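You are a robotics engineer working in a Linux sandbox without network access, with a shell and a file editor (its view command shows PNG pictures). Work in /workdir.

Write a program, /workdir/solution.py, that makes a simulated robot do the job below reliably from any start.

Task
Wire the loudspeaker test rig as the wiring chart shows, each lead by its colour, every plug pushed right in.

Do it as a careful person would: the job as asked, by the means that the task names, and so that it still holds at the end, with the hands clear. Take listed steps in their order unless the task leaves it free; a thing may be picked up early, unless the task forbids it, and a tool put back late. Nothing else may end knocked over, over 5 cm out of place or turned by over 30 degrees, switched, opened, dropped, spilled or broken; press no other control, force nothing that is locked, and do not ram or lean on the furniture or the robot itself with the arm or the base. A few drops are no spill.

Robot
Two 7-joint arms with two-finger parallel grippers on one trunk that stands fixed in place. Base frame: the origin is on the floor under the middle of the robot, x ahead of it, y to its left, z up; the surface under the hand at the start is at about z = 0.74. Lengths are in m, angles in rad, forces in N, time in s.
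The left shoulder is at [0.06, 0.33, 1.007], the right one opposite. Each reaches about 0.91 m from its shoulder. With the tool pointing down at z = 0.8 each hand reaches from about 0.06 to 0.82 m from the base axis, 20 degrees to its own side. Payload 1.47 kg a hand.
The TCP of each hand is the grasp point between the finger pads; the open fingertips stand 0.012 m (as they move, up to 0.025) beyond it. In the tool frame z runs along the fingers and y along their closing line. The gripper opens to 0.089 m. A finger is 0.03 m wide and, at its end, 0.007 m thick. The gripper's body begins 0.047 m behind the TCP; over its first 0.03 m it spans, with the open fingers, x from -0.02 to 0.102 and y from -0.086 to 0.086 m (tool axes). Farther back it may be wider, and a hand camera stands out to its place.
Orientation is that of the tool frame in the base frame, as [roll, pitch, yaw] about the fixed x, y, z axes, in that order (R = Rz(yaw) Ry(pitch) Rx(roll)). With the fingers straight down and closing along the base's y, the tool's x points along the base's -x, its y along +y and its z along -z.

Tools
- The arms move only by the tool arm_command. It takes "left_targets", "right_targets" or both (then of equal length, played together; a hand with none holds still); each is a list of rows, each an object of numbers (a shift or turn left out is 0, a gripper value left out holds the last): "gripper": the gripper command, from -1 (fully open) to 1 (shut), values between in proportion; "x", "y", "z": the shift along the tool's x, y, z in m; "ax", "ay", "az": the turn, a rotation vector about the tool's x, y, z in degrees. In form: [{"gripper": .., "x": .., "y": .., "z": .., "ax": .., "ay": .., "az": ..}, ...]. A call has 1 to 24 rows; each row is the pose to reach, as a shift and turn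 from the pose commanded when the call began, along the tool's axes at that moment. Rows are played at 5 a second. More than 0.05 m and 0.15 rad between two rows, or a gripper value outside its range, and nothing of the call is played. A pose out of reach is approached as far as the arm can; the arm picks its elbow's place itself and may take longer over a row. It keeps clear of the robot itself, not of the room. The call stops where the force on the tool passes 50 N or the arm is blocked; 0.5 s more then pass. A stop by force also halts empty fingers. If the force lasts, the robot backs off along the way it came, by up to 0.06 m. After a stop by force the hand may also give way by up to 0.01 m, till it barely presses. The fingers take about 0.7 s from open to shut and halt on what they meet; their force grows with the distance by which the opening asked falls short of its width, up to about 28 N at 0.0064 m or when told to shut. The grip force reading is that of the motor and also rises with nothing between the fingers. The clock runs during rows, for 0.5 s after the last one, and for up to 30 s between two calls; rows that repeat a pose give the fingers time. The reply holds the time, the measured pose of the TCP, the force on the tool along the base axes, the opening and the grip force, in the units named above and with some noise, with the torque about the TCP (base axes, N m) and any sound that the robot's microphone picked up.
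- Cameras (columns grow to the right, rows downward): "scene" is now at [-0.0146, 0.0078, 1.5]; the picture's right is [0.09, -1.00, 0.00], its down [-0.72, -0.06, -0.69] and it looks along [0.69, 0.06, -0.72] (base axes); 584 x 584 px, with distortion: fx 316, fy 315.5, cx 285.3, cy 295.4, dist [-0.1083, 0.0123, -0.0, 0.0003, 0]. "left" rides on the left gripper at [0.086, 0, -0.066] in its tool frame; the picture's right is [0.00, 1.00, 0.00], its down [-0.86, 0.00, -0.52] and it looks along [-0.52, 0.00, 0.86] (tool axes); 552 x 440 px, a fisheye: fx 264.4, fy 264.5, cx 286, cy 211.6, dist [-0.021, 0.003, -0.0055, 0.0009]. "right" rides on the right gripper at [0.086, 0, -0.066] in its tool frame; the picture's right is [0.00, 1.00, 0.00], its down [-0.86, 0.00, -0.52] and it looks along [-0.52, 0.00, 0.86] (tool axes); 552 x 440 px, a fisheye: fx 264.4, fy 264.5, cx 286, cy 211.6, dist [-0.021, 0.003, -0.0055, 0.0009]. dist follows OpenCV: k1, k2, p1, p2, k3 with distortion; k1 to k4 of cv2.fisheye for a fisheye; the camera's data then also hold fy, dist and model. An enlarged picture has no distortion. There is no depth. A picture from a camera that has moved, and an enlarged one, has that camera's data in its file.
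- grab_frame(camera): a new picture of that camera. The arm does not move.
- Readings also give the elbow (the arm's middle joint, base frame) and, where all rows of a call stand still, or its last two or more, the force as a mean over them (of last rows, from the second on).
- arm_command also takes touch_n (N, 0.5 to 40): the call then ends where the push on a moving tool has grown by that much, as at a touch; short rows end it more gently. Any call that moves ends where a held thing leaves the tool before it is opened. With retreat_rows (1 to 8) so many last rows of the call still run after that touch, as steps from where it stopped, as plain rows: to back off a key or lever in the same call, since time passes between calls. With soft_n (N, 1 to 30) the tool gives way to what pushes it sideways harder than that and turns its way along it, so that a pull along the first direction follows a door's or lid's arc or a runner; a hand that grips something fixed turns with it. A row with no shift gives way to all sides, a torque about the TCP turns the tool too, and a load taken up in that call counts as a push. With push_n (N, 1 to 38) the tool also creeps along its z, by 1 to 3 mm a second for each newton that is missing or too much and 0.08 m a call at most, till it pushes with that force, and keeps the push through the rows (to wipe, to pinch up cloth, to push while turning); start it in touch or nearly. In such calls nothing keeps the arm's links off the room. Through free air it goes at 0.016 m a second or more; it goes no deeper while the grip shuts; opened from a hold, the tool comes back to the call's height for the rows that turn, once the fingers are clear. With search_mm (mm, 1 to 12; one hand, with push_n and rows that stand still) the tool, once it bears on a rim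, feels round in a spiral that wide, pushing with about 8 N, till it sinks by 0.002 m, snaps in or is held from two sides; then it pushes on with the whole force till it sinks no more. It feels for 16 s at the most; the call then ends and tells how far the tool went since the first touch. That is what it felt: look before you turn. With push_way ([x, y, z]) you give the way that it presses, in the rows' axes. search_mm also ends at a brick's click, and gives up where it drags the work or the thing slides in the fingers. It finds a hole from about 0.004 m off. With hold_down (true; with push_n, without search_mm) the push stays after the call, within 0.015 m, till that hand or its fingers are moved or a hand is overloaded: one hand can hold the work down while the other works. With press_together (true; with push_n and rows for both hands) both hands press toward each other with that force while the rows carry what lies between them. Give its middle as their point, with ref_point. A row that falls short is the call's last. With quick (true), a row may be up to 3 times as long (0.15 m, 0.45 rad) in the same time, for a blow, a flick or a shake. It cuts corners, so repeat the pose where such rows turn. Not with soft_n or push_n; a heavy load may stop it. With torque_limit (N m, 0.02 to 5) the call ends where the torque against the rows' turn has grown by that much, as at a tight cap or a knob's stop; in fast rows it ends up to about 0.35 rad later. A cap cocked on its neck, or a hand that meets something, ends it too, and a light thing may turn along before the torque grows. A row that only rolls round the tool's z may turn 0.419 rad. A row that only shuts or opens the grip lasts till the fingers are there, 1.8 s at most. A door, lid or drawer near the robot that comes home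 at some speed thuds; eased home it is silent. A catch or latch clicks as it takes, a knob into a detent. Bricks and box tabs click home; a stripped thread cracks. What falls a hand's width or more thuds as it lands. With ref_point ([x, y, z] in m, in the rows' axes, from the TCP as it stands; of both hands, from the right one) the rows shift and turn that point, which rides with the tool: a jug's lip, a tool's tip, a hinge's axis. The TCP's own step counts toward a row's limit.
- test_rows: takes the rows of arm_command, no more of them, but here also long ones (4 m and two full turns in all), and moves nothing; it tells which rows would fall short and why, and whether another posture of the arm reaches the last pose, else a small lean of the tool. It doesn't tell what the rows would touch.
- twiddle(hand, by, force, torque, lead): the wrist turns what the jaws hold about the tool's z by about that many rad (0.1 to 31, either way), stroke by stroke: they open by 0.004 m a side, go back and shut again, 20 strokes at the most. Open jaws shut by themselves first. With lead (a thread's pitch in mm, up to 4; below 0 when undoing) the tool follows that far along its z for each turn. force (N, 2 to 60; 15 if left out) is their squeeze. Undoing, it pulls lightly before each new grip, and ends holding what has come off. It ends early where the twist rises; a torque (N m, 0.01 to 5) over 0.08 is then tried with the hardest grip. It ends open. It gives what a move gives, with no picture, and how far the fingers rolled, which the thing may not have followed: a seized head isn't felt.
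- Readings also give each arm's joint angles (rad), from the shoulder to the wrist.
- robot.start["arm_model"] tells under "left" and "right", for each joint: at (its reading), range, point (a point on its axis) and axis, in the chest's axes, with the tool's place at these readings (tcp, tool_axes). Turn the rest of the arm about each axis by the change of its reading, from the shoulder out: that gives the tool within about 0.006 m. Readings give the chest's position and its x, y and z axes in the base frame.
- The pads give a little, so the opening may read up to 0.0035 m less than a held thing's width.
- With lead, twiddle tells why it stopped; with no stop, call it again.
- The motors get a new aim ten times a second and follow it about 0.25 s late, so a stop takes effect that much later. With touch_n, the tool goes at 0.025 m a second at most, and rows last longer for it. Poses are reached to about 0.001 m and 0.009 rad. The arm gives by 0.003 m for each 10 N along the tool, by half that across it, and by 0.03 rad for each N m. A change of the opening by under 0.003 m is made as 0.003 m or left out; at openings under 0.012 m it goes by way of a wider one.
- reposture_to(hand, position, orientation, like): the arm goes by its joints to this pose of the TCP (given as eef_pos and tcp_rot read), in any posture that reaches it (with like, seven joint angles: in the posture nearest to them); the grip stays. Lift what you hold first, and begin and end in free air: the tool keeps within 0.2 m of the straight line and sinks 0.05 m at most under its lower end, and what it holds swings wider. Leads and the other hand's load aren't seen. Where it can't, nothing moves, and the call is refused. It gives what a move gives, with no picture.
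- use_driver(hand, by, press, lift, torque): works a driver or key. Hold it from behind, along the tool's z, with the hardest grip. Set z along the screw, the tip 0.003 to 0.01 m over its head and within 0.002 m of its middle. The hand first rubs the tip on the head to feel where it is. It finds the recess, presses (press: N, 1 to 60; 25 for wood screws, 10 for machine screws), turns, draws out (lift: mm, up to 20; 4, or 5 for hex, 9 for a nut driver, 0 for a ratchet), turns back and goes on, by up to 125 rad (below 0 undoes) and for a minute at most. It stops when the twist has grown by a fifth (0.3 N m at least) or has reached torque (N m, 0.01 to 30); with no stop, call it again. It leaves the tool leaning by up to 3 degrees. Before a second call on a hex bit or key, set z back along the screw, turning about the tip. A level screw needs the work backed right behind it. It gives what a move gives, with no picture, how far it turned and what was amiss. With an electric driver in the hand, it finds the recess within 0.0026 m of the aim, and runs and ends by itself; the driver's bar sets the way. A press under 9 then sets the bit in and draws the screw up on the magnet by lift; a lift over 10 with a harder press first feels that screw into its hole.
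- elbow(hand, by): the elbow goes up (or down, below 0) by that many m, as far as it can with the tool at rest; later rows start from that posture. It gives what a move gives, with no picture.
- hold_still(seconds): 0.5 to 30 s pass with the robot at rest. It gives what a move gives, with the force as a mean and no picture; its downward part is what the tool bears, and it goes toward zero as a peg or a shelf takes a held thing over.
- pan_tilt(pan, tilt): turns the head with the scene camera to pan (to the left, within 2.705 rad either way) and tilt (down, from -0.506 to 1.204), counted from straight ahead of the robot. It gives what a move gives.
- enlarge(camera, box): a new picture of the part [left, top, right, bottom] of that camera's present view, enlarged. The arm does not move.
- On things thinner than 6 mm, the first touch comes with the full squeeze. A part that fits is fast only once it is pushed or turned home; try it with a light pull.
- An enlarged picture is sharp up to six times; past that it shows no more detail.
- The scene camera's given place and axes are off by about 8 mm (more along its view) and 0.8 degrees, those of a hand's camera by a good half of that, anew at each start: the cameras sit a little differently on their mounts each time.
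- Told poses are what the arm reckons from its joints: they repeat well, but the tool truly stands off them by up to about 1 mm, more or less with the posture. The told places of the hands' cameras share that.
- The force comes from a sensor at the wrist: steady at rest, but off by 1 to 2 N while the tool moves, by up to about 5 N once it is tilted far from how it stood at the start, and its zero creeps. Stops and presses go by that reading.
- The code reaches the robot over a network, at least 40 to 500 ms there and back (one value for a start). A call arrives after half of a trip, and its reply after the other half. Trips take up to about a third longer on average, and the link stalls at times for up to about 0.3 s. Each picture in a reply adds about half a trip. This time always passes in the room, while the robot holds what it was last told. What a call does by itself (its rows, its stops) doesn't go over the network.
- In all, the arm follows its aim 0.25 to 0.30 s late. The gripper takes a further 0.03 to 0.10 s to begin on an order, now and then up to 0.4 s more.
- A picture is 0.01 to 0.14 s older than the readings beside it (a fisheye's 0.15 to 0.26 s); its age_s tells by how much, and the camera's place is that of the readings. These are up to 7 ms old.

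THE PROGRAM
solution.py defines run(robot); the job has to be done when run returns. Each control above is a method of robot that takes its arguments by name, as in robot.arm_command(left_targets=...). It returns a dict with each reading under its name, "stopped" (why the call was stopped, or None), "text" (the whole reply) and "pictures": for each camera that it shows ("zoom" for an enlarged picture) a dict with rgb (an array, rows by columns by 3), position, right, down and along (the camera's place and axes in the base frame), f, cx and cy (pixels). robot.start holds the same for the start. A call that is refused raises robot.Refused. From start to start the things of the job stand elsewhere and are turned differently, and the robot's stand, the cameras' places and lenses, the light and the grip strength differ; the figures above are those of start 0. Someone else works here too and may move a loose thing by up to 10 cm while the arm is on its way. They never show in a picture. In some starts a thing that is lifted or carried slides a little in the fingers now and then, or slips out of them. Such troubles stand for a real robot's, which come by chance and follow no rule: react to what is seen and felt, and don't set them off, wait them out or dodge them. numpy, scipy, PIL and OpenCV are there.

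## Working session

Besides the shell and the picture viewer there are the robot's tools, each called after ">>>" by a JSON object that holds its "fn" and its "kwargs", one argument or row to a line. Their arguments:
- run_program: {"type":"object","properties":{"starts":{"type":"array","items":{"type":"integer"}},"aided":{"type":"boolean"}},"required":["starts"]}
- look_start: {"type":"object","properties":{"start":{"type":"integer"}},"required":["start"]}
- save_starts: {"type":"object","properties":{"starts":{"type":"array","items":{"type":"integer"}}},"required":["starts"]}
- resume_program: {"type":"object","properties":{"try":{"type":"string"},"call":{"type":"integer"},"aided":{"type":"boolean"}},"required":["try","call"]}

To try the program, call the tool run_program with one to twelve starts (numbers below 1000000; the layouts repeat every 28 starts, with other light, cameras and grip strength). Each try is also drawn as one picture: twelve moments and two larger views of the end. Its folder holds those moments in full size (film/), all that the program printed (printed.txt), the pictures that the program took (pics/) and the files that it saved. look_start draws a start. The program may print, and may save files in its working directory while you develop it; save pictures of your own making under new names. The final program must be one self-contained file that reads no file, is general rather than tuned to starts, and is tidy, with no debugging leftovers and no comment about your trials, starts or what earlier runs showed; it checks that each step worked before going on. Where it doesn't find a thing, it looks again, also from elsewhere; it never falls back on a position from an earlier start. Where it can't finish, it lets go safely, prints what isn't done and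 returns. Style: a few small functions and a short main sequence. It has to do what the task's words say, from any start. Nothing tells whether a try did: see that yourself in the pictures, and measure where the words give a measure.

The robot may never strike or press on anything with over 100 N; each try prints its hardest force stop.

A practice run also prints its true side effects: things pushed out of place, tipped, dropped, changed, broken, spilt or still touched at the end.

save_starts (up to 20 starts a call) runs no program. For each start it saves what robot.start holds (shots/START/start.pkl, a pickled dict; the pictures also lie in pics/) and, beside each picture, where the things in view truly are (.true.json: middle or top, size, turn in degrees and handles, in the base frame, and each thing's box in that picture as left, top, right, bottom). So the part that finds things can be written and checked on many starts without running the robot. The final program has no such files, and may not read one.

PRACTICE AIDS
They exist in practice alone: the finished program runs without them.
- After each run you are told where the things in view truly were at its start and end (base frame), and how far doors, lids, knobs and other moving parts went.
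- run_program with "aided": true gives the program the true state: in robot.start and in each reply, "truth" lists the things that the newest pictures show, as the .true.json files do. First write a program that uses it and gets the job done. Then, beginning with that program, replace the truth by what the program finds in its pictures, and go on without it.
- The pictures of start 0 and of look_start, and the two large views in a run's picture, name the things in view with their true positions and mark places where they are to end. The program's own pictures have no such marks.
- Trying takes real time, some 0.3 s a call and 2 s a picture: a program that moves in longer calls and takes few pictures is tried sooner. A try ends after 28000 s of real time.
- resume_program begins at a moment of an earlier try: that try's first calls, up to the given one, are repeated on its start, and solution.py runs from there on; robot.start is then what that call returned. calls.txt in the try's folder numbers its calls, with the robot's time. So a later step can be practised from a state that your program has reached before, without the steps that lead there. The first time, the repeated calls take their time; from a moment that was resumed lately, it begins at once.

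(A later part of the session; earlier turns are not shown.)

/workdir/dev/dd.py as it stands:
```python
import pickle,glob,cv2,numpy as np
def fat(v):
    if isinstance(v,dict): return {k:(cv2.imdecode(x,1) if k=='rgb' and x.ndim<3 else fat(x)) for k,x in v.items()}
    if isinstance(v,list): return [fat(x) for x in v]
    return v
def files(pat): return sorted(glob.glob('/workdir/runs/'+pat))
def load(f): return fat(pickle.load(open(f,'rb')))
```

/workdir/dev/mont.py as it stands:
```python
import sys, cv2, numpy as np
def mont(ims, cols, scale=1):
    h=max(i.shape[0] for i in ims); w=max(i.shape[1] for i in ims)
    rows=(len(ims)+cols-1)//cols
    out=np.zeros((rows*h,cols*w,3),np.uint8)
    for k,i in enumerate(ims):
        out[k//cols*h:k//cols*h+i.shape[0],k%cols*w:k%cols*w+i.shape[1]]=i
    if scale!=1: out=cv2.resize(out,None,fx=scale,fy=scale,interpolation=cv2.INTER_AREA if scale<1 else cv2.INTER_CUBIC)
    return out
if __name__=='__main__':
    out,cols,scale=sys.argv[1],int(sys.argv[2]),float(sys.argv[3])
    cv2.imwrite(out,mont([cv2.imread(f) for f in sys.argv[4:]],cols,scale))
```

```bash
cd /workdir/dev; cat src/50_plugs.py src/60_choose.py
```

```text
# ---------------------------------------------------------------- seeing plugs

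def chroma(rgb):
    """Colours without their brightness."""
    return (rgb + 6) / (rgb + 6).sum(-1, keepdims=True) - 1 / 3


def features(picture, colour):
    """For each pixel: how much it has this plug colour, and the logarithms of its red, green and blue."""
    rgb = cv2.GaussianBlur(picture['rgb'].astype(np.float32), (0, 0), 1.0) / np.float32(picture['cast'])
    found, wanted = chroma(rgb), chroma(np.float32(KINDS[colour].rgb))
    if colour == 'white':
        size = 2 * min(round(0.017 * picture['f'] / (picture['position'][2] - TABLE_Z)), 100) + 1
        ground = cv2.medianBlur(np.uint8(rgb.max(2).clip(0, 255)), size)
        tint = np.clip(np.log((rgb.mean(2) + 8) / (ground + 8.0)) / 0.25, -0.3, 1)
        tint *= np.clip(2 - np.linalg.norm(found, axis=2) / 0.04, 0, 1)
    else:
        along = found @ unit(wanted)
        aside = np.linalg.norm(found - along[..., None] * unit(wanted), axis=2)
        tint = np.clip(1.8 * (along - 1.3 * aside) / np.linalg.norm(wanted), 0, 1)
    return np.dstack([tint, np.log(rgb + 8)]).astype(np.float32)


def spot_plugs(pictures, colour, middle, axes, size):
    """How much a plug seems to lie at each of many places and headings round `middle`: scores, places, headings."""
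    u, v = (np.arange(-n // 2 - 34, n // 2 + 34) / 1000 for n in np.rint(np.array(size) * 1000))
    grid, headings, total = plane(middle, *axes.T[:2], u, v), np.arange(0, 2 * np.pi, np.pi / 16), []
    for picture in pictures:
        view = cv2.GaussianBlur(sample(features(picture, colour), project(picture, grid)), (0, 0), 1.2)
        view[~within(picture, grid, 3)] = np.nan
        tint, light, scores = view[..., 0], view[..., 1:].max(2), []
        for c, s in zip(np.cos(headings), np.sin(headings)):
            def at(image, *places):
                steps = [(round(34 + a * s + b * c), round(34 + a * c - b * s)) for a, b in places]
                return np.array([image[i:i + len(v) - 68:2, j:j + len(u) - 68:2] for i, j in steps])
            barrel = at(tint, *product((-8, 0, 8), (-3.5, 3.5)))
            round_it = at(tint, (-6, 12), (6, 12), (-6, -12), (6, -12), (22, 5), (22, -5), (-21, 0))
            fill = np.clip((barrel.mean(0) + barrel.min(0)) / 2 - round_it, -0.5, 1).mean(0).clip(0)
            dark = at(light, (-21, 10), (-21, -10), (0, 0)).mean(0) - at(light, (-19, 0), (-21, 0)).mean(0)
            cord = np.fmax.reduce(at(tint, *product((-31,), (-6, -3, 0, 3, 6))), initial=0)
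            scores.append(fill * np.clip(dark / 0.6, 0, 1) * np.clip(0.5 + cord, 0, 1))
        total.append(scores)
    total = np.array(total)
    total = np.nansum(total, 0) / np.isfinite(total).sum(0).clip(1)
    return total, grid[34:-34:2, 34:-34:2], headings + heading_of(axes[:, 0])


def peaks(scores, places, headings, least):
    """The separate best places of such a map, as scores and plugs."""
    best, found = scores.max(0), []
    while best.max() > least and len(found) < 6:
        where = np.unravel_index(best.argmax(), best.shape)
        axis = level(headings[scores[:, where[0], where[1]].argmax()])
        found.append((best.max(), Plug(places[where] + axis * BARREL / 2, axis)))
        best[np.linalg.norm(places - places[where], axis=2) < 0.025] = 0
    return found


def outline(kind, fronts, axes, eye):
    """Points on the outlines of plugs as seen from `eye`, their outward normals, and which part each is of."""
    sight = unit(fronts - axes * BARREL / 2 - eye)
    away = np.sum(axes * sight, 1, keepdims=True)
    side, ahead = unit(np.cross(axes, sight)), unit(axes - away * sight)
    bulge, marks = np.sign(away) * unit(away * axes - sight), []

    def edge(part, radius, *distances):
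        for distance, sign in product(distances, (-1, 1)):
            marks.append((fronts + distance * axes + sign * radius * side, sign * side, part))

    def rim(part, radius, distance, bend, facing, *shares):
        for share in np.r_[shares, np.negative(shares)]:
            rest = np.sqrt(1 - share ** 2)
            marks.append((fronts + distance * axes + radius * (share * side + bend * rest * bulge),
                          unit(bend * facing * share * np.abs(away) * side + facing * rest * ahead), part))
    edge('barrel', kind.radius, *np.linspace(-BARREL + 0.002, -0.002, 6))
    rim('front', kind.radius - 0.0005, -0.0002, 1, 1, 0.15, 0.45, 0.75)
    rim('barrel', kind.radius - 0.0005, 0.0004 - BARREL, -1, -1, 0.78, 0.88)
    rim('neck', np.where(away > 0, 0.00375, -kind.radius), -BARREL, 1, -1, 0.15, 0.45)
    edge('relief', 0.0033, -BARREL - 0.0045)
    edge('relief', 0.0030, -BARREL - 0.0075)
    edge('pin', kind.pin_radius, *(kind.pin * np.array([0.55, 0.8])))
    rim('pin', kind.pin_radius / 2, kind.pin, 1, 1, 0.3)
    points, normals, parts = zip(*marks)
    return np.stack(points, 1), np.stack(normals, 1), np.array(parts)


def outline_steps(picture, image, kind, fronts, axes, blur):
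    """By how much the image is higher inside these plugs' outlines than outside, and the part at each point."""
    points, normals, parts = outline(kind, fronts, axes, picture['position'])
    inside, outside = (sample(image, project(picture, points + sign * blur * normals)) for sign in (-1, 1))
    return (inside - outside) * within(picture, points)[..., None], parts


def lying_score(picture, image, kind, fronts, axes, blur):
    """How well the picture shows these plugs from the side, where their colour stands out."""
    step, parts = outline_steps(picture, image, kind, fronts, axes, blur)
    tint, light, any_edge = step[..., 0], step[..., 1:].mean(2), np.linalg.norm(step[..., 1:], axis=2)
    return np.select([parts == 'relief', parts == 'pin'], [np.tanh(-light / 0.5), np.tanh(any_edge / 0.5)],
                     0.7 * np.tanh(1.2 * tint) + 0.3 * np.tanh(any_edge / 0.8)).mean(1)


def upright_score(picture, image, kind, fronts, axes, also):
    """How well the picture shows these plugs from behind: by the relief, the front's edge and one more part."""
    step, parts = outline_steps(picture, image[..., 1:], kind, fronts, axes, 0.00035)
    edge = np.linalg.norm(step, axis=2)
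    edge /= edge + 0.25
    return (0.27 * np.tanh(step[:, parts == 'neck'].max(2)).mean(1) + 0.33 * edge[:, parts == 'front'].mean(1)
            + 0.12 * np.tanh(-step[:, parts == 'relief'].max(2) / 0.6).mean(1) + 0.28 * edge[:, parts == also].mean(1))


def fit_plug(pictures, colour, guess):
    """The plug that best fits the outlines in the pictures, and its score."""
    views = [(picture, features(picture, colour)) for picture in pictures]

    def plugs(x):
        axes = level(x[:, 3]) * np.cos(x[:, 4:]) - UP * np.sin(x[:, 4:])
        return x[:, :3] + axes * BARREL / 2, axes
    x = np.r_[guess.front - guess.axis * BARREL / 2, heading_of(guess.axis), np.arcsin(-guess.axis[2])]
    for blur, spread in (0.0025, 1.0), (0.0012, 0.4), (0.0005, 0.15):
        x, score = climb(lambda x: np.mean([lying_score(*view, KINDS[colour], *plugs(x), blur) for view in views], 0),
                         x, spread * np.array([0.003, 0.003, 0.004, 0.15, 0.25]))
    front, axis = plugs(x[None])
    return score, Plug(front[0], axis[0])


def fit_held(arm, picture, colour, guess):
    """The score and the plug between the fingers, which may have slid along its axis or turned, in the tool frame."""
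    image, axes, tcp = features(picture, colour), arm.axes, arm.pose[:3]

    def plugs(x):
        slide, aside, lean, skew = x[:, :1], x[:, 1:2], x[:, 2] + np.arcsin(guess.axis[2]), x[:, 3]
        axis = unit(np.column_stack([-np.cos(lean), skew, np.sin(lean)]))
        pivot = (guess.front + (slide - 0.02) * guess.axis) * [1, 0, 1] + aside * [0, 1, 0]
        return pivot + 0.02 * axis, axis

    def score(x):
        front, axis = plugs(x)
        seen = upright_score(picture, image, KINDS[colour], tcp + front @ axes.T, axis @ axes.T, 'pin')
        return seen - 0.02 * np.log1p(np.square(x / [0.003, 0.002, 0.06, 0.015])).sum(1)
    grid = np.array(list(product(np.arange(-0.01, 0.01, 0.0004), np.arange(-0.0028, 0.003, 0.0007),
                                 np.arange(-0.25, 0.25, 0.0125), (-0.045, 0, 0.045))))
    scores = np.concatenate([score(part) for part in np.array_split(grid, 4)])
    x, best = climb(score, grid[scores.argmax()], [0.0003, 0.0004, 0.008, 0.01], 5)
    front, axis = plugs(x[None])
    return best, Plug(front[0], axis[0])


def crossed(picture, rig, socket, front):
    """Whether a coloured cord runs over a socket, on its lid or above it; a held plug's front is left out."""
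    radii, eye = np.arange(0.002, 0.0106, 0.0005), picture['position']
    disc = rig.sockets[socket] + 0.01 * UP + radii[:, None, None] * level(np.arange(0, 2 * np.pi, 0.06))
    hidden = np.linalg.norm(eye + (disc - eye) * (front - eye)[2] / (disc - eye)[..., 2:] - front, axis=2) < 0.0082
    colours = chroma(sample(cv2.GaussianBlur(picture['rgb'], (0, 0), 2), project(picture, disc)) / picture['cast'])
    lid = chroma(np.array(next(rgb for _, last, rgb in LIDS if SOCKET_U[socket] < last)))
    foreign = np.linalg.norm(colours - np.clip(colours @ lid / (lid @ lid), 0, 1)[..., None] * lid, axis=2) > 0.12
    return np.sum(foreign & ~hidden) > 4


def standing(picture, colour, place):
    """By how much the plug in the socket at this place stands proud."""
    heights = np.arange(-0.003, KINDS[colour].pin, 0.0002)
    fronts, axes = place + heights[:, None] * UP, np.tile(-UP, (len(heights), 1))
    scores = upright_score(picture, features(picture, colour), KINDS[colour], fronts, axes, 'barrel')
    log('  standing', colour, round(heights[scores.argmax()] * 1000, 1), round(scores.max(), 2))  # DEV
    dump('seat', pictures=[picture], colour=colour, socket=place, height=heights[scores.argmax()])  # DEV
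    return heights[scores.argmax()]
# ---------------------------------------------------------------- choosing the next plug and its way

Job = namedtuple('Job', 'colour plug socket roll facing tow mate', defaults=[None])
Mate = namedtuple('Mate', 'place socket')  # where a first plug drags the lead's other one to, and where that belongs
Way = namedtuple('Way', 'home aside above grasp lifted towed halfway gate seat away risen end')


def nominal_hold(kind):
    """How a plug is meant to lie in the tool frame."""
    axis, below = np.array([-np.cos(LEAN), 0, np.sin(LEAN)]), np.array([np.sin(LEAN), 0, np.cos(LEAN)])
    return Plug([FINGER_HALF, 0, FINGER_END] + 0.033 * axis - (kind.radius - 0.0008) * below, axis)


def grasp_pose(kind, plug, roll):
    tilt = np.arcsin(-plug.axis[..., 2]) - LEAN
    return pose_with(nominal_hold(kind).front, plug.front, heading_of(-plug.axis), tilt, roll)


def seat_pose(hold, socket, heading):
    """The pose at which a plug held like this is upright and right in."""
    return pose_with(hold.front, socket, heading, np.arccos(hold.axis[2]))


def wiring_way(rig, job, heading, bend):
    """From home down to a plug, with it into its socket, and home again."""
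    kind, home = KINDS[job.colour], rig.home + [0, 0, 0, job.facing, 0, 0]
    grasp = grasp_pose(kind, job.plug, job.roll)
    seat = seat_pose(nominal_hold(kind), rig.sockets[job.socket], home[3] + heading)
    back, above = -level(seat[3]), shifted(grasp, 0.07 * UP)
    side = level(grasp[3] + np.pi / 2)
    aside = shifted(above, 0.06 * side * np.sign(side @ (rig.home - grasp)[:3]) + 0.03 * UP)
    towed = shifted(above, job.tow)
    gate = shifted(seat, (kind.pin + 0.03) * UP + 0.035 * back)
    halfway = np.r_[0.43 * (towed[:3] + gate[:3]) + 0.14 * rig.home[:3] - 0.008 * UP, seat[3] + bend, 0.3, 0]
    away = shifted(seat, 0.045 * back + 0.03 * UP)
    risen = np.r_[away[:3] + 0.04 * back + 0.08 * UP, away[3], 0.6, 0]
    if job.facing:  # the hand has to cross the row of plugs
        halfway[:3], gate = seat[:3] + 0.12 * UP - 0.05 * back, shifted(seat, 0.1 * UP + 0.01 * back)
        risen[2] = rig.home[2]
    return Way(home, aside, above, grasp, above, towed, halfway, gate, seat, away, risen, home)


def wiring_ways(rig, job):
    """The ways on which a job may be done, and how likely each is to loop the cord round the socket's outer side."""
    headings, bends = np.array(list(product(np.radians(np.arange(-45, 61, 15)), (-0.5, 0.3)))).T
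    costs = 0.3 * np.abs(headings) + 0.8 * (bends < 0) * (job.plug.axis @ rig.axes[:, 1] > 0.7)
    if job.mate and not job.facing:  # the cord falls to that side of the hand on which the other plug lies
        inner = np.sign(job.mate.socket - job.socket) * level(rig.heading + headings + bends / 2)
        costs += 40 * np.clip(0.065 - inner @ (job.mate.place - rig.sockets[job.socket]), 0, 0.1)
    return [wiring_way(rig, job, *choice) for choice in zip(headings, bends)], costs


def survey(arm, rig, u, tilt):
    """Pictures of the table and the boxes from a pose near home, to which the hand comes back."""
    if tilt:
        pose = rig.pose(u, 0.08, 0.23, 0, tilt)
        set_out(arm, rig, [[rig.home, pose]])
        arm.move(pose)
    front, back = (-0.16, 0.16) if tilt else (0.02, 0.33)
    pictures = [arm.look(rig.at([[u, front, -0.04], [u + 0.26, back, -0.04]]), 0) for u in (-0.09, 0.12, 0.33)]
    dump('survey', pictures=pictures, origin=rig.origin, heading=rig.heading)  # DEV
    if tilt:
        arm.move(rig.home)
    return pictures


def loose_plugs(pictures, rig, colour, count, known=()):
    """Up to `count` plugs that lie behind the boxes, or else on them or before them."""
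    found = list(known)
    for v, w, depth in (0.205, -0.038, 0.3), (0.008, 0.008, 0.1), (-0.095, -0.038, 0.1):
        if len(found) < count:
            for score, plug in peaks(*spot_plugs(pictures, colour, rig.at([0.245, v, w]), rig.axes, (0.68, depth)), 0.5):
                taken = [other.front for other in found] + [rig.sockets[i] for i in rig.filled]
                taken += [place for seen_as, place in rig.mistaken if seen_as == colour]
                if all(np.linalg.norm((plug.front - place)[:2]) > 0.014 for place in taken):
                    found.append(plug)
                    log('  found', colour, round(float(score), 2), (rig.local(plug.front) * 1000).round()[:2], round(np.degrees(heading_of(plug.axis) - rig.heading)))  # DEV
    return found[:count]


class Table:
    """A map of the leads that lie behind the boxes, with one cell to the millimetre."""
    CORNER, SIZE = np.array([-90, 50]), np.array([680, 300])

    def __init__(self, pictures, rig, plugs):
        self.rig, self.plugs = rig, plugs
        spans = (np.arange(first, first + size) / 1000 for first, size in zip(self.CORNER, self.SIZE))
        grid = plane(rig.at([0, 0, 0.003 - RIG_HEIGHT]), *rig.axes.T[:2], *spans)
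        self.leads, self.covered = {}, {}
        for colour, own in plugs.items():
            seen = np.uint8(np.max([sample(features(p, colour)[..., 0], project(p, grid)) for p in pictures], 0) > 0.4)
            for plug in own:
                self.draw(seen, plug, KINDS[colour].pin, -0.045, 1, 7)
            for other in plugs.keys() - {colour}:
                for plug in plugs[other]:
                    self.draw(seen, plug, KINDS[other].pin, 0, 0, 3)
            pieces = cv2.connectedComponents(seen)[1]
            ends = {self.read(pieces, plug.front - 0.014 * plug.axis) for plug in own}
            self.leads[colour], self.covered[colour] = np.isin(pieces, list(ends - {0})), len(ends) > 1
        self.room = {colour: self.room_round(colour) for colour in plugs}

    def cell(self, points):
        return np.clip(np.rint(self.rig.local(points)[..., :2] * 1000).astype(int) - self.CORNER, 0, self.SIZE - 1)

    def read(self, image, points):
        return image[tuple(self.cell(points).T[::-1])]

    def draw(self, image, plug, first, last, value, width):
        cv2.line(image, *self.cell(plug.front + np.outer([first, last], plug.axis)).tolist(), value, width)

    def room_round(self, colour):
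        """For each cell, how far the nearest other lead or the end of the free table is."""
        others = np.ones(self.SIZE[::-1])
        others[10:250, 15:610] = 0
        others += sum(lead for other, lead in self.leads.items() if other != colour)
        return cv2.distanceTransform(np.uint8(others == 0), cv2.DIST_L2, 3).clip(0, 100) / 1000


def trailed(hold, poses, places):
    """Where a lead's other plug is dragged to while the held one goes through these poses; for many ways at once."""
    for leg in zip(poses, poses[1:]):
        for pose in between(*leg, 0.03, 0.4):
            anchors = pose[:, :3] + tool_axes(pose) @ (hold.front - STIFF_END * hold.axis)
            leash = np.sqrt(np.clip(LEASH ** 2 - (anchors[:, 2:] - places[:, 2:]) ** 2, 0, None))
            reach = (places - anchors) * [1, 1, 0]
            places = places - unit(reach) * np.clip(np.linalg.norm(reach, axis=1, keepdims=True) - leash, 0, None)
    return places


def awkwardness(arm, rig, kind, plugs, roll=0.0):
    """How hard it would be to take each of these plugs."""
    grasps = grasp_pose(kind, plugs, roll)
    near = [nearness(arm, rig, *arm.chain.reach(poses))[:, 5:].max(1) for poses in (grasps, shifted(grasps, 0.07 * UP))]
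    return np.max(near, 0).clip(0, 5) + 80 * np.clip(-0.035 - rig.local(plugs.front)[:, 0], 0, None)


def best_roll(arm, rig, kind, plug, most):
    """The roll at which the hand best reaches a plug and keeps clear of things; a rolled hand takes it less deep."""
    rolls, plugs = np.linspace(-most, most, 9), Plug(*(np.tile(part, (9, 1)) for part in plug))
    return rolls[(awkwardness(arm, rig, kind, plugs, rolls) + 0.6 * np.abs(rolls) / most).argmin()]


def towings(arm, rig, job, other, its_socket, table):
    """The job with the tows that best leave the lead's other plug where it can be taken, each with its cost."""
    kind, along, socket = KINDS[job.colour], unit(job.plug.axis * [1, 1, 0]), rig.sockets[job.socket]
    tows = np.array(list(product(np.arange(-0.08, 0.21, 0.04), (0, 0.04, 0.08, 0.14), (0, 0.08, 0.14, 0.2))))
    jobs = [job._replace(tow=tow) for tow in tows @ [along, rig.axes[:, 1], UP]]
    ways = Way(*np.array([joined(rig.home, wiring_way(rig, job, 0, 0))[1:] for job in jobs]).swapaxes(0, 1))
    poses = [ways.lifted, ways.towed, ways.halfway, ways.gate, shifted(ways.seat, (kind.pin + 0.022) * UP)]
    places = trailed(nominal_hold(kind), poses, np.tile(other.front, (len(jobs), 1)))
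    outward, moved = (places - socket) * [1, 1, 0], np.linalg.norm(places - other.front, axis=1, keepdims=True)
    slack = np.clip(0.25 - np.linalg.norm(outward, axis=1, keepdims=True), 0, None)
    outcomes = [places + slack * other.axis, places + 0.1 * moved * other.axis + 0.01 * unit(outward),
                places - 0.1 * moved * rig.axes[:, 1]]
    costs = 3 * np.linalg.norm(tows, axis=1) + 15 * slack[:, 0] + 3 * (outward @ other.axis < 0)
    costs += sum(awkwardness(arm, rig, kind, Plug(place, unit(outward))) for place in outcomes)
    costs += 80 * np.clip(0.025 - table.read(table.room[job.colour], places), 0, None)
    costs += 20 * (nearness(arm, rig, *arm.chain.reach(ways.towed))[:, 5:].max(1) > 1)
    NOW.setdefault('trail', {}).update({id(jobs[k].tow): (rig.local(places[k]) * 1000).round()[:2] for k in range(len(jobs))})  # DEV
    return [(costs[k], jobs[k]._replace(mate=Mate(places[k], its_socket))) for k in np.argsort(costs)[:3]]


def finger_room(table, colour, plugs):
    """How much room the fingers have beside each of these plugs."""
    return np.min([table.read(table.room[colour], plugs.front + along * plugs.axis + aside * np.cross(UP, plugs.axis))
                   for along, aside in product((-0.008, -0.02, -0.032), (-0.013, 0.013))], 0)


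def better_place(arm, rig, table, job):
    """The shift that would leave a job's plug where the fingers have room and the arm reaches it well."""
    steps = np.arange(-0.09, 0.091, 0.015)
    shifts = np.array(list(product(steps, steps, [0])))
    plugs, size = Plug(job.plug.front + shifts, np.tile(job.plug.axis, (len(shifts), 1))), np.linalg.norm(shifts, axis=1)
    costs = awkwardness(arm, rig, KINDS[job.colour], plugs) - 100 * finger_room(table, job.colour, plugs).clip(0, 0.018)
    return shifts[(costs + 10 * size + 9 * (size < 0.01)).argmin()]


def possible_jobs(arm, rig, table, colour, sockets, failed):
    """The jobs that a lead offers, with their costs: half-done leads first, then those on top and in front."""
    plugs = sorted(table.plugs[colour], key=lambda plug: rig.local(plug.front)[0])
    fronts = np.reshape([plug.front for plug in plugs], (-1, 3))
    rolls = [best_roll(arm, rig, KINDS[colour], plug, 0.12) for plug in plugs]
    facings = (0,) if rig.local(arm.chain.points[0])[1] > 0 else (0, np.pi)
    for (k, plug), (n, socket), facing in product(enumerate(plugs), enumerate(sockets), facings):
        job = Job(colour, plug, socket, rolls[k], facing, np.zeros(3))
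        cost = 8 * table.covered[colour] + (len(sockets) - 1) * (10 + 100 * np.mean(rig.local(fronts)[:, 1]))
        cost += 500 * max(0, 0.007 - finger_room(table, colour, plug)) + 5 * abs(job.roll) + 0.5 * facing
        cost += sum(3 + 2 * (other.socket == socket) for other in failed if other.colour == colour)
        if len(plugs) < 2:
            beyond = np.clip(rig.local(plug.front)[0] - SOCKET_U[socket] + 0.03, 0, 0.1)
            inward = -beyond * abs(plug.axis @ rig.axes[:, 1]) * rig.axes[:, 0]
            for share in 1, 0.5, 0:
                yield cost + 10 * (len(sockets) - 1) + 2 * (1 - share), job._replace(tow=inward + share * ARCH * UP)
        else:  # a lead whose ends change sides loops down over the sockets beside it
            for more, towed in towings(arm, rig, job, plugs[1 - k], sockets[1 - n], table):
                yield cost + 4 * (k != n) + more, towed


def look_round(arm, rig, empty):
    """The table with a loose plug for each empty socket, looked for from further places where one is missing."""
    plugs, views = {colour: [] for colour in empty}, []
    for u, tilt in (0, 0), (0.16, 0.4), (0.34, 0.4):
        if any(len(found) < len(empty[colour]) for colour, found in plugs.items()):
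            views.append(survey(arm, rig, u, tilt))
            plugs = {colour: loose_plugs(views[-1], rig, colour, len(empty[colour]), found)
                     for colour, found in plugs.items()}
    if not any(plugs.values()):
        rig.mistaken.clear()
        raise Trouble('no loose plug was found')
    return Table(views[0], rig, plugs)


def choose(arm, rig, jobs, costs):
    """The best job for which the arm has a way; the arm takes up a posture for it."""
    log('  jobs', [(round(float(c), 1), j.colour[0], round(rig.local(j.plug.front)[0] * 1000), j.socket, round(float(j.roll), 2), 'R' * bool(j.facing)) for c, j in zip(costs[:12], jobs)])  # DEV
    for leeway, first, facing in product((1, 1.5), range(0, len(jobs), 6), (0, np.pi)):
        options = [(job, way, cost + more) for job, cost in zip(jobs[first:first + 6], costs[first:])
                   if job.facing == facing for way, more in zip(*wiring_ways(rig, job))]
        with suppress(Trouble):
            if options:
                some, ways, totals = zip(*options)
                return some[set_out(arm, rig, ways, np.array(totals), leeway=leeway)]
    raise Hemmed('no plug lay within reach')
```

```bash
cd /workdir/dev; python3 t11.py 4 0.55 086_start280:aim:305:465 086_start270:aim:345:445; cat t11.py; cat t41.py; cat t45.py
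```

```text
from t4 import *
import sys
# usage: cols scale run:tag:t0:t1 ...
ims=[]
for a in sys.argv[3:]:
    r,tag,t0,t1=a.split(':')
    for f in files(f'{r}/d*_{tag}.pkl'):
        d=load(f)
        if not float(t0)<=(d['t'] or -1)<=float(t1): continue
        for p in d['pictures'][-1:] if tag!='survey' else d['pictures']:
            im=np.uint8(255*(p['rgb']/255)**0.75)
            if 'seen' in d: s=d['seen']; draw(p,d['colour'],Plug(d['tcp']+d['axes']@s['front'],d['axes']@s['axis']),im)
            if 'plug' in d: draw(p,d['colour'],Plug(**d['plug']),im)
            if 'height' in d: draw(p,d['colour'],Plug(d['socket']+d['height']*UP,-UP),im)
            cv2.putText(im,r[4:]+' '+f.split('/')[-1][5:-4]+' %.0f'%d['t'],(5,25),0,0.8,(255,255,0),2); ims.append(im)
cam.save('../view/a.png',mont(ims,int(sys.argv[1]),float(sys.argv[2])))
from t4 import *
import sys,re,glob
rows=[]
for r in sorted(sum([glob.glob('../runs/'+a) for a in sys.argv[1:]],[])):
    m=re.search(r'STATE (\S+) (\[.*?\]) (\[.*?\]) (\[.*?\]) (\S+)',open(r+'/log.txt').read())
    if not m: continue
    rig=Rig(eval(m[4]),float(m[5]))
    for f in sorted(glob.glob(r+'/d*_aim.pkl')):
        d=load(f); p=d['pictures'][0]; k=np.linalg.norm(rig.sockets-d['socket'],axis=1).argmin()
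        rows.append((20-12*crossed(p,rig,k,d['tcp']+d['axes']@d['seen']['front']),r[8:],d['t'],d['colour'],f))
rows.sort(); print(len(rows)); ims=[]
for x in rows:
    if x[0]<14.9:
        print('%.1f'%x[0],*x[1:4],end='; ')
        if x[0]>7: im=np.uint8(255*(load(x[4])['pictures'][-1]['rgb']/255)**0.75); cv2.putText(im,'%s %.0f %.1f'%(x[1][-3:],x[2],x[0]),(5,35),0,1.2,(255,255,0),2); ims.append(im)
cam.save('../view/a.png',mont(ims[:21],7,0.45))
from t4 import *
import sys,glob
n=0; ims=[]
for r in sorted(sum([glob.glob('../runs/'+a) for a in sys.argv[1:]],[])):
    for f in sorted(glob.glob(r+'/d*_aim.pkl')):
        d=load(f); p=d['pictures'][-1]; n+=1
        a=find_socket(p,d['socket'],0.002,0.006,0.0002); sa=NOW['ring']; b=find_socket(p,d['socket'],0.0035,0.006,0.0002)
        if (a is None)!=(b is None) or a is not None and np.linalg.norm(a-b)>0.0003:
            print(r[8:],d['t'],d['colour'],'%.2f %.2f'%(sa,NOW['ring']),*[None if x is None else ((x-d['socket'])*1000).round(1)[:2] for x in(a,b)])
print(n)
```

View /workdir/view/a.png

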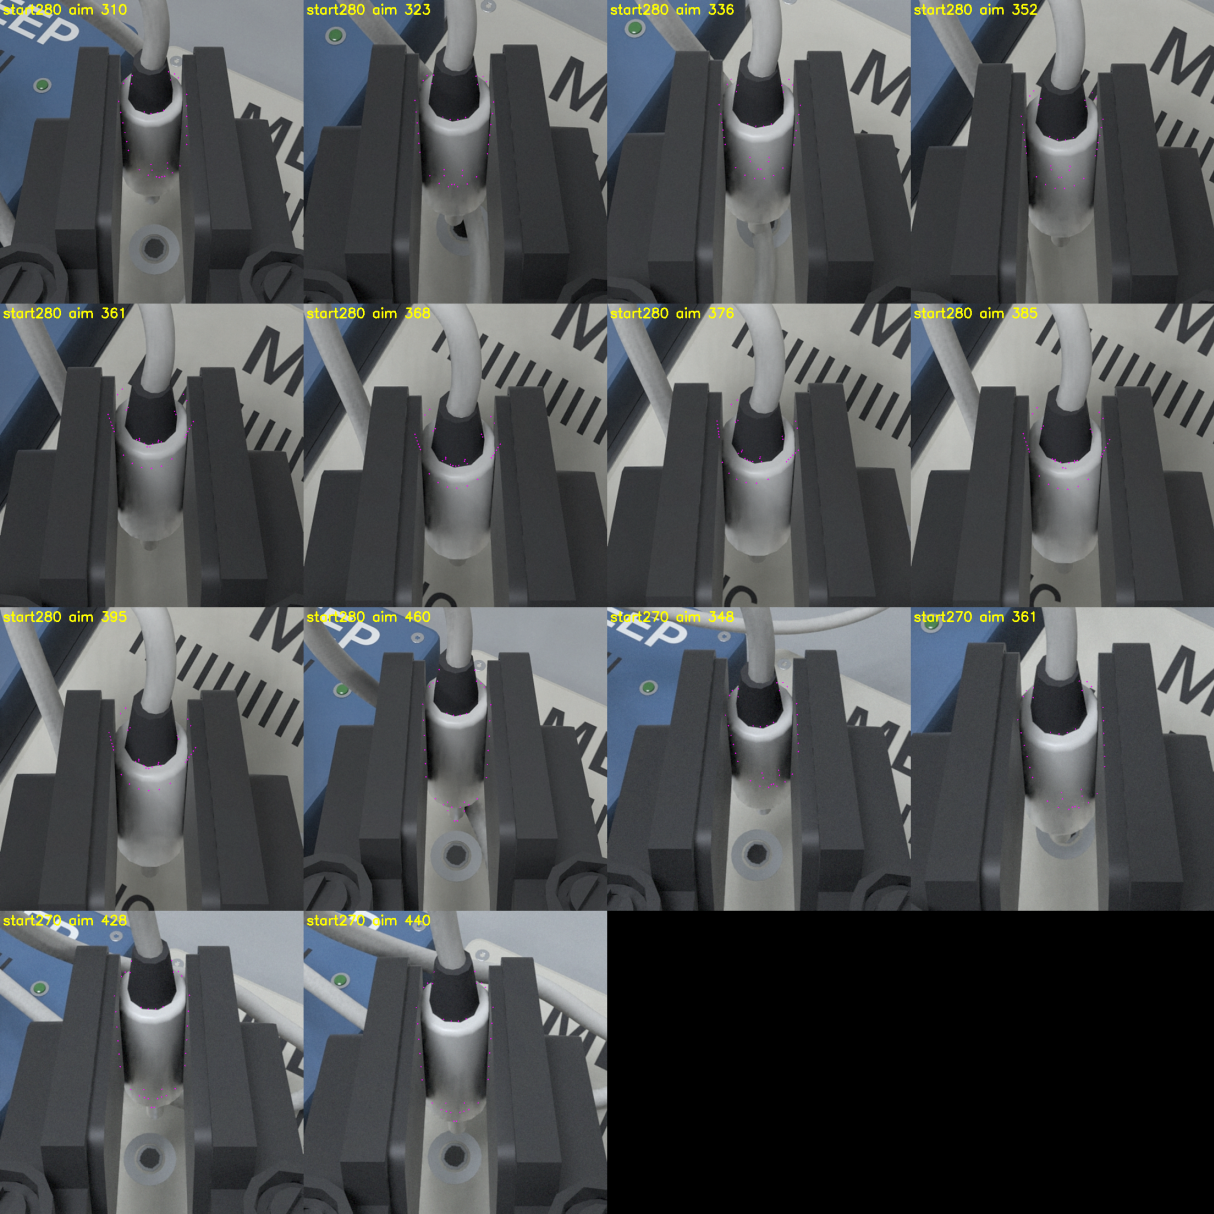

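```bash
cd /workdir/runs; awk '$1>=280 && $1<=480' 086_start280/log.txt | grep -v '  move\|plan\|found\|jobs' | cut -c1-220 | head -90
```

```text
(no output)
```

```bash
cd /workdir/runs; grep -n 'aim\|>>\|NOTE\|TROUBLE\|enter\|located' 086_start280/log.txt | cut -c1-220 | sed -n 1,60p; cat ../dev/t4.py | head -40; ls ../dev/t4[0-9].py; cat ../dev/t40.py
```

```text
48:[62.1 #39 c23] >> green [ 61. 111.] socket 1   tow [-120.   80.   80.] trail [281. 121.]
51:[79.9 #45 c23]   located 0.61 [ 62.6432 112.4277   6.0486] head 179 dip 0 moved [ 2.1714 -0.1536 -1.9514]
61:[96.6 #55 c24]   aim 0.79 [-18.3   0.4  26.4] lean 12.7 moved [ 0.   0.4 -0.1] ring 0.9 [-0.4 -0. ] 0.0119
73:[107.5 #65 c24]   enter touch 2.6 depth 9.5 False [-2.   0.2 14.9]
105:[143.3 #88 c33] >> green [305. 143.] socket 5 REV  tow [-56.   0. 100.] trail 
108:[151.0 #94 c34]   located 0.62 [302.5915 141.811    6.021 ] head 34 dip 0 moved [-2.1322  0.7664 -1.979 ]
118:[168.6 #104 c35]   aim 0.61 [-21.3   0.3  28.8] lean 17.4 moved [-2.9  0.3  2.3] ring 0.93 [ 0.3 -1.1] 0.0119
131:[180.3 #115 c35]   enter touch 6.4 depth 12.9 False [-0.7 -1.1  8.5]
161:[206.8 #137 c43] >> white [ 47. 147.] socket 0   tow [-120.   80.   80.] trail [236. 141.]
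164:[222.2 #143 c44]   located 0.71 [ 46.9372 148.7492   6.1631] head 179 dip 1 moved [ 1.1932  1.2806 -1.8369]
174:[238.4 #153 c45]   aim 0.74 [-18.1   0.2  26.8] lean 12.3 moved [ 0.3  0.2 -0.2] ring 0.92 [-0.2 -0.3] 0.0119
186:[249.2 #163 c45]   enter touch 3.0 depth 9.6 False [-1.7  0.  15. ]
216:[284.1 #186 c53] >> white [257. 155.] socket 2 REV  tow [-71.   0. 100.] trail 
219:[292.2 #192 c54]   located 0.7 [256.8076 154.7665   6.4415] head 44 dip 1 moved [-0.1591 -0.029  -1.5585]
229:[310.4 #202 c55]   aim 0.56 [-17.    1.7  30.1] lean 23.5 moved [1.  1.7 3.6] ring 0.92 [ 0.3 -0.7] 0.0119
238:[318.1 #209 c55]   enter touch 0.3 depth 0.4 False [ 0.2 -0.3 15.4]
241:[322.9 #215 c56]   aim 0.58 [-15.6   0.   30.4] lean 25.9 moved [ 1.4 -1.7  0.3] ring 0.74 [-0.6 -1.3] 0.0119
250:[330.9 #222 c56]   enter touch -0.5 depth -0.3 False [-0.9 -0.8 18. ]
253:[335.7 #228 c56]   aim 0.57 [-12.    0.5  30.9] lean 31.9 moved [3.6 0.5 0.6] ring 0.29 None 0.0119
254:[335.7 #228 c56] NOTE sweep
257:[351.7 #236 c57]   aim 0.6 [-11.5   0.1  31.2] lean 33.2 moved [ 0.5 -0.4  0.2] ring 0.21 None 0.0119
258:[351.7 #236 c57] NOTE sweep
261:[360.6 #241 c57]   aim 0.6 [-5.  -0.  30.6] lean 42.1 moved [ 6.5 -0.2 -0.6] ring 0.17 None 0.0119
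262:[360.6 #241 c57] NOTE sweep
265:[368.3 #247 c58]   aim 0.68 [-5.6 -0.3 31.4] lean 42.6 moved [-0.6 -0.3  0.8] ring 0.37 None 0.0119
266:[368.3 #247 c58] NOTE sweep
269:[376.5 #254 c59]   aim 0.69 [-5.3 -0.8 31.3] lean 43.0 moved [ 0.4 -0.5 -0.1] ring 0.37 None 0.0119
270:[376.5 #254 c59] NOTE sweep
273:[384.7 #260 c59]   aim 0.66 [-4.9  0.2 30.2] lean 41.6 moved [ 0.4  1.  -1. ] ring 0.38 None 0.0115
274:[384.7 #260 c59] NOTE sweep
277:[394.8 #265 c60]   aim 0.66 [-3.7 -0.  29.6] lean 42.4 moved [ 1.2 -0.2 -0.7] ring 0.38 None 0.0115
278:[394.8 #265 c60] NOTE a cord lies over socket 3 0.0115
282:[409.1 #270 c60] TROUBLE a cord lies over socket 3
301:[435.4 #281 c67] >> white [253. 137.] socket 2 REV  tow [ -0.  -0. 100.] trail 
304:[442.4 #287 c68]   located 0.7 [253.514  138.1805   5.7687] head 0 dip 1 moved [ 1.1985  0.4706 -2.2313]
313:[459.6 #296 c69]   aim 0.66 [-20.    0.4  26.5] lean 11.6 moved [-1.6  0.4 -0. ] ring 0.93 [ 0.6 -0.7] 0.0119
326:[471.5 #307 c69]   enter touch 4.6 depth 10.9 False [ 0.6 -1.6 15.6]
358:[514.0 #333 c76] >> red [ 43. 179.] socket 8 REV  tow [-40.   0.   0.] trail [405. 177.]
361:[520.8 #339 c77]   located 0.65 [ 46.6648 178.1406   7.2439] head 180 dip 0 moved [ 1.9819 -3.2003 -0.7561]
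370:[539.2 #348 c78]   aim 0.77 [-19.8   0.2  25.5] lean 11.9 moved [-0.   0.2 -0.4] ring 0.93 [ 0.5 -0.7] 0.014
386:[554.1 #362 c78]   enter touch 1.7 depth 19.1 False [-2.7 -0.4 12. ]
419:[596.4 #390 c83] >> red [457. 175.] socket 11 REV  tow [-0.  0. 50.] trail 
422:[603.2 #396 c83]   located 0.65 [454.8702 176.4012   7.4346] head -1 dip 0 moved [-0.5137  2.4971 -0.5654]
432:[619.9 #406 c84]   aim 0.71 [-18.8   0.1  25.1] lean 11.7 moved [-0.1  0.1 -0.4] ring 0.93 [ 0.5 -0.6] 0.014
447:[633.7 #419 c84]   enter touch 1.0 depth 18.0 False [-1.8  0.2 12.2]
480:[666.7 #448 c89] >> yellow [ 21. 207.] socket 3   tow [0. 0. 0.] trail [348. 171.]
483:[678.4 #454 c90]   located 0.67 [ 22.1195 207.7603   5.461 ] head 180 dip -1 moved [ 1.3291 -0.2548 -2.539 ]
491:[692.4 #462 c90]   aim 0.78 [-18.5   0.3  26.4] lean 12.5 moved [ 0.1  0.3 -0.2] ring 0.92 [0.  0.4] 0.0119
504:[704.2 #473 c90]   enter touch 2.3 depth 12.8 False [-0.2 -0.6 11.3]
528:[726.4 #495 c94] >> yellow [381. 183.] socket 9   tow [ -8.  -0. 100.] trail 
531:[735.2 #501 c94]   located 0.7 [378.8983 181.2242   6.2246] head 49 dip 0 moved [-2.5995  0.232  -1.7754]
541:[752.7 #511 c95]   aim 0.77 [-18.7   0.1  26.3] lean 12.3 moved [-0.1  0.1 -0.3] ring 0.88 [0.1 0. ] 0.0119
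554:[764.4 #522 c95]   enter touch 2.3 depth 9.5 False [-0.5  0.5 12.9]
579:[789.5 #546 c98] >> blue [ 99. 245.] socket 7   tow [-160.    0.   80.] trail [311. 255.]
582:[799.4 #552 c99]   located 0.64 [ 99.6037 244.5485   5.9856] head 183 dip -1 moved [ 0.1072 -0.7462 -2.0144]
592:[815.2 #562 c99]   aim 0.84 [-20.    0.4  25.4] lean 11.5 moved [-0.4  0.4 -0.4] ring 0.94 [-0.2  0.3] 0.014
607:[829.2 #575 c99]   enter touch 5.9 depth 17.5 False [ 2.2  0.8 11.2]
635:[862.5 #602 c102] >> blue [319. 231.] socket 10 REV  tow [  0.   0. 100.] trail 
638:[870.8 #608 c103]   located 0.65 [321.9104 228.8808   6.4186] head 121 dip 0 moved [ 0.6548 -3.1457 -1.5814]
648:[889.9 #618 c104]   aim 0.7 [-17.9   0.1  25.2] lean 12.3 moved [-0.1  0.1 -0.3] ring 0.93 [ 0.6 -0.7] 0.014
from dd import *
from sol import *
import cam,time
from mont import mont
def truth(things,col):
    T=[t for t in things if t['name'].startswith(col)]
    if not T: return []
    ends=np.array([t for t in T if 'lead' in t['name']][0]['corners']); out=[]
    for t in T:
        if 'plug' in t['name']:
            c=np.array(t['centre']); e=ends[np.argmin(np.linalg.norm(ends-c,axis=1))]; a=unit(c-e); L=t['size'][2]
            out.append(Plug(c+a*(0.038-L/2),a))
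    return out
def cast_of(p,rig):
    g=plane(rig.at([0,0.1,-0.046]),*rig.axes.T[:2],np.arange(0,.4,.005),np.arange(0,.15,.005))
    c=np.median(sample(p['rgb'],project(p,g)).reshape(-1,3),0); return c/c.mean()
def draw(p,col,pl,im):
    pts,nr,parts=outline(KINDS[col],pl.front[None],pl.axis[None],p['position'])
    for u in project(p,pts[0]): cv2.circle(im,tuple(np.rint(u*16).astype(int).tolist()),14,(255,0,255),-1,shift=4)
if __name__=='__main__':
  ims=[]
  for n in (0,1,8,12,15,20):
    d=load(files(f'010_start{n}/d*home.pkl')[0]); rig=Rig(d['origin'],d['heading']); cast=cast_of(d['pictures'][3],rig)
    P=[dict(p,cast=cast) for p in d['pictures'][:3]]
    print('start',n)
    for col in KINDS:
        t=time.time(); F=peaks(*spot_plugs(P,col,rig.at([0.235,0.17,-0.039]),rig.axes,(0.62,0.26)),0.15); T=truth(d['things'],col)
        print(' ',col.ljust(6),' '.join('%.2f(%s)'%(s,'%.0f'%(min(np.linalg.norm(p.front-q.front) for q in T)*1000) if T else '?') for s,p in F),end=' |')
        for f in files(f'010_start{n}/d*close.pkl'):
            C=[dict(p,cast=cast) for p in load(f)['pictures']]
            for s,pl in F[:2]:
                if C and all(within(p,pl.front,40) and within(p,pl.front-0.038*pl.axis,20) for p in C):
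                    sc,q=fit_plug(C,col,pl); tr=min(T,key=lambda t:np.linalg.norm(t.front-q.front)) if T else q
                    print(' %.2f'%sc,((q.front-tr.front)*1000).round(1),'z%.1f'%(q.front[2]*1000-740),'dip%.0f'%np.degrees(-q.axis[2]),end='')
                    im=C[1]['rgb'].copy(); draw(C[1],col,q,im); u=project(C[1],q.front-0.012*q.axis); ims.append(cv2.getRectSubPix(im,(160,260),tuple(u)))
        print()
  cam.save('../view/a.png',mont(ims,10))
../dev/t40.py
../dev/t41.py
../dev/t42.py
../dev/t43.py
../dev/t44.py
../dev/t45.py
from t4 import *
import sys,re,glob
rows=[]
for r in sorted(sum([glob.glob('../runs/'+a) for a in sys.argv[1:]],[])):
    L=open(r+'/log.txt').read().splitlines()
    for f in sorted(glob.glob(r+'/d*_aim.pkl')):
        d=load(f); p=d['pictures'][0]; place=d['socket'] if d['ring'] is None else d['ring']
        k=[i for i,l in enumerate(L) if l.startswith('[%s '%d['t']) and '  aim ' in l][0]
        after=[]
        for l in L[k+1:]:
            if '  aim ' in l or '>>' in l: break
            if 'sweep' in l: after.append('sweep')
            m=re.search(r'shoulder (\S+) \S+ (\S+)',l)
            if m: after.append(m[1][0]+m[2])
        s=np.arange(-20,20.1,.25)/1000
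        g=plane(place+0.002*UP,*np.eye(3)[:2],s,s); px=project(p,g)
        im=sample(p['rgb'],px); c=chroma(cv2.GaussianBlur(im,(0,0),1)/p['cast'])
        col=np.linalg.norm(c,axis=2)>0.22
        own=unit(c)@unit(chroma(np.array(KINDS[d['colour']].rgb,float)))>0.9
        R=np.hypot(*np.meshgrid(s,s))*1000
        near=lambda m: np.sort(R[m])[12] if m.sum()>12 else 99
        rows.append((near(col&~own),near(col&own),r[8:],d['t'],d['colour'],after,im,d['ring'] is None))
pickle.dump(rows,open('t40.pkl','wb'))
print(len(rows))
for x in sorted(rows,key=lambda x:x[0]):
    if x[0]<15: print('%.1f %.1f'%x[:2],*x[2:6])
own=np.array([x[1] for x in rows]); print(np.percentile(own,[0,1,2,5,10,25,50]))
for x in sorted(rows,key=lambda x:x[1])[:25]: print('own %.1f %.1f'%x[:2],*x[2:6])
```

```bash
cd /workdir/dev; python3 t11.py 3 0.9 086_start280:aim:305:315 086_start280:aim:455:465 086_start270:aim:345:350 086_start270:aim:425:445; ls ../runs | wc -l; du -sh ../runs; df -h /workdir | tail -1
```

```text
183
9.4G	../runs
/dev/vda        252G   12G   70G  14% /
```

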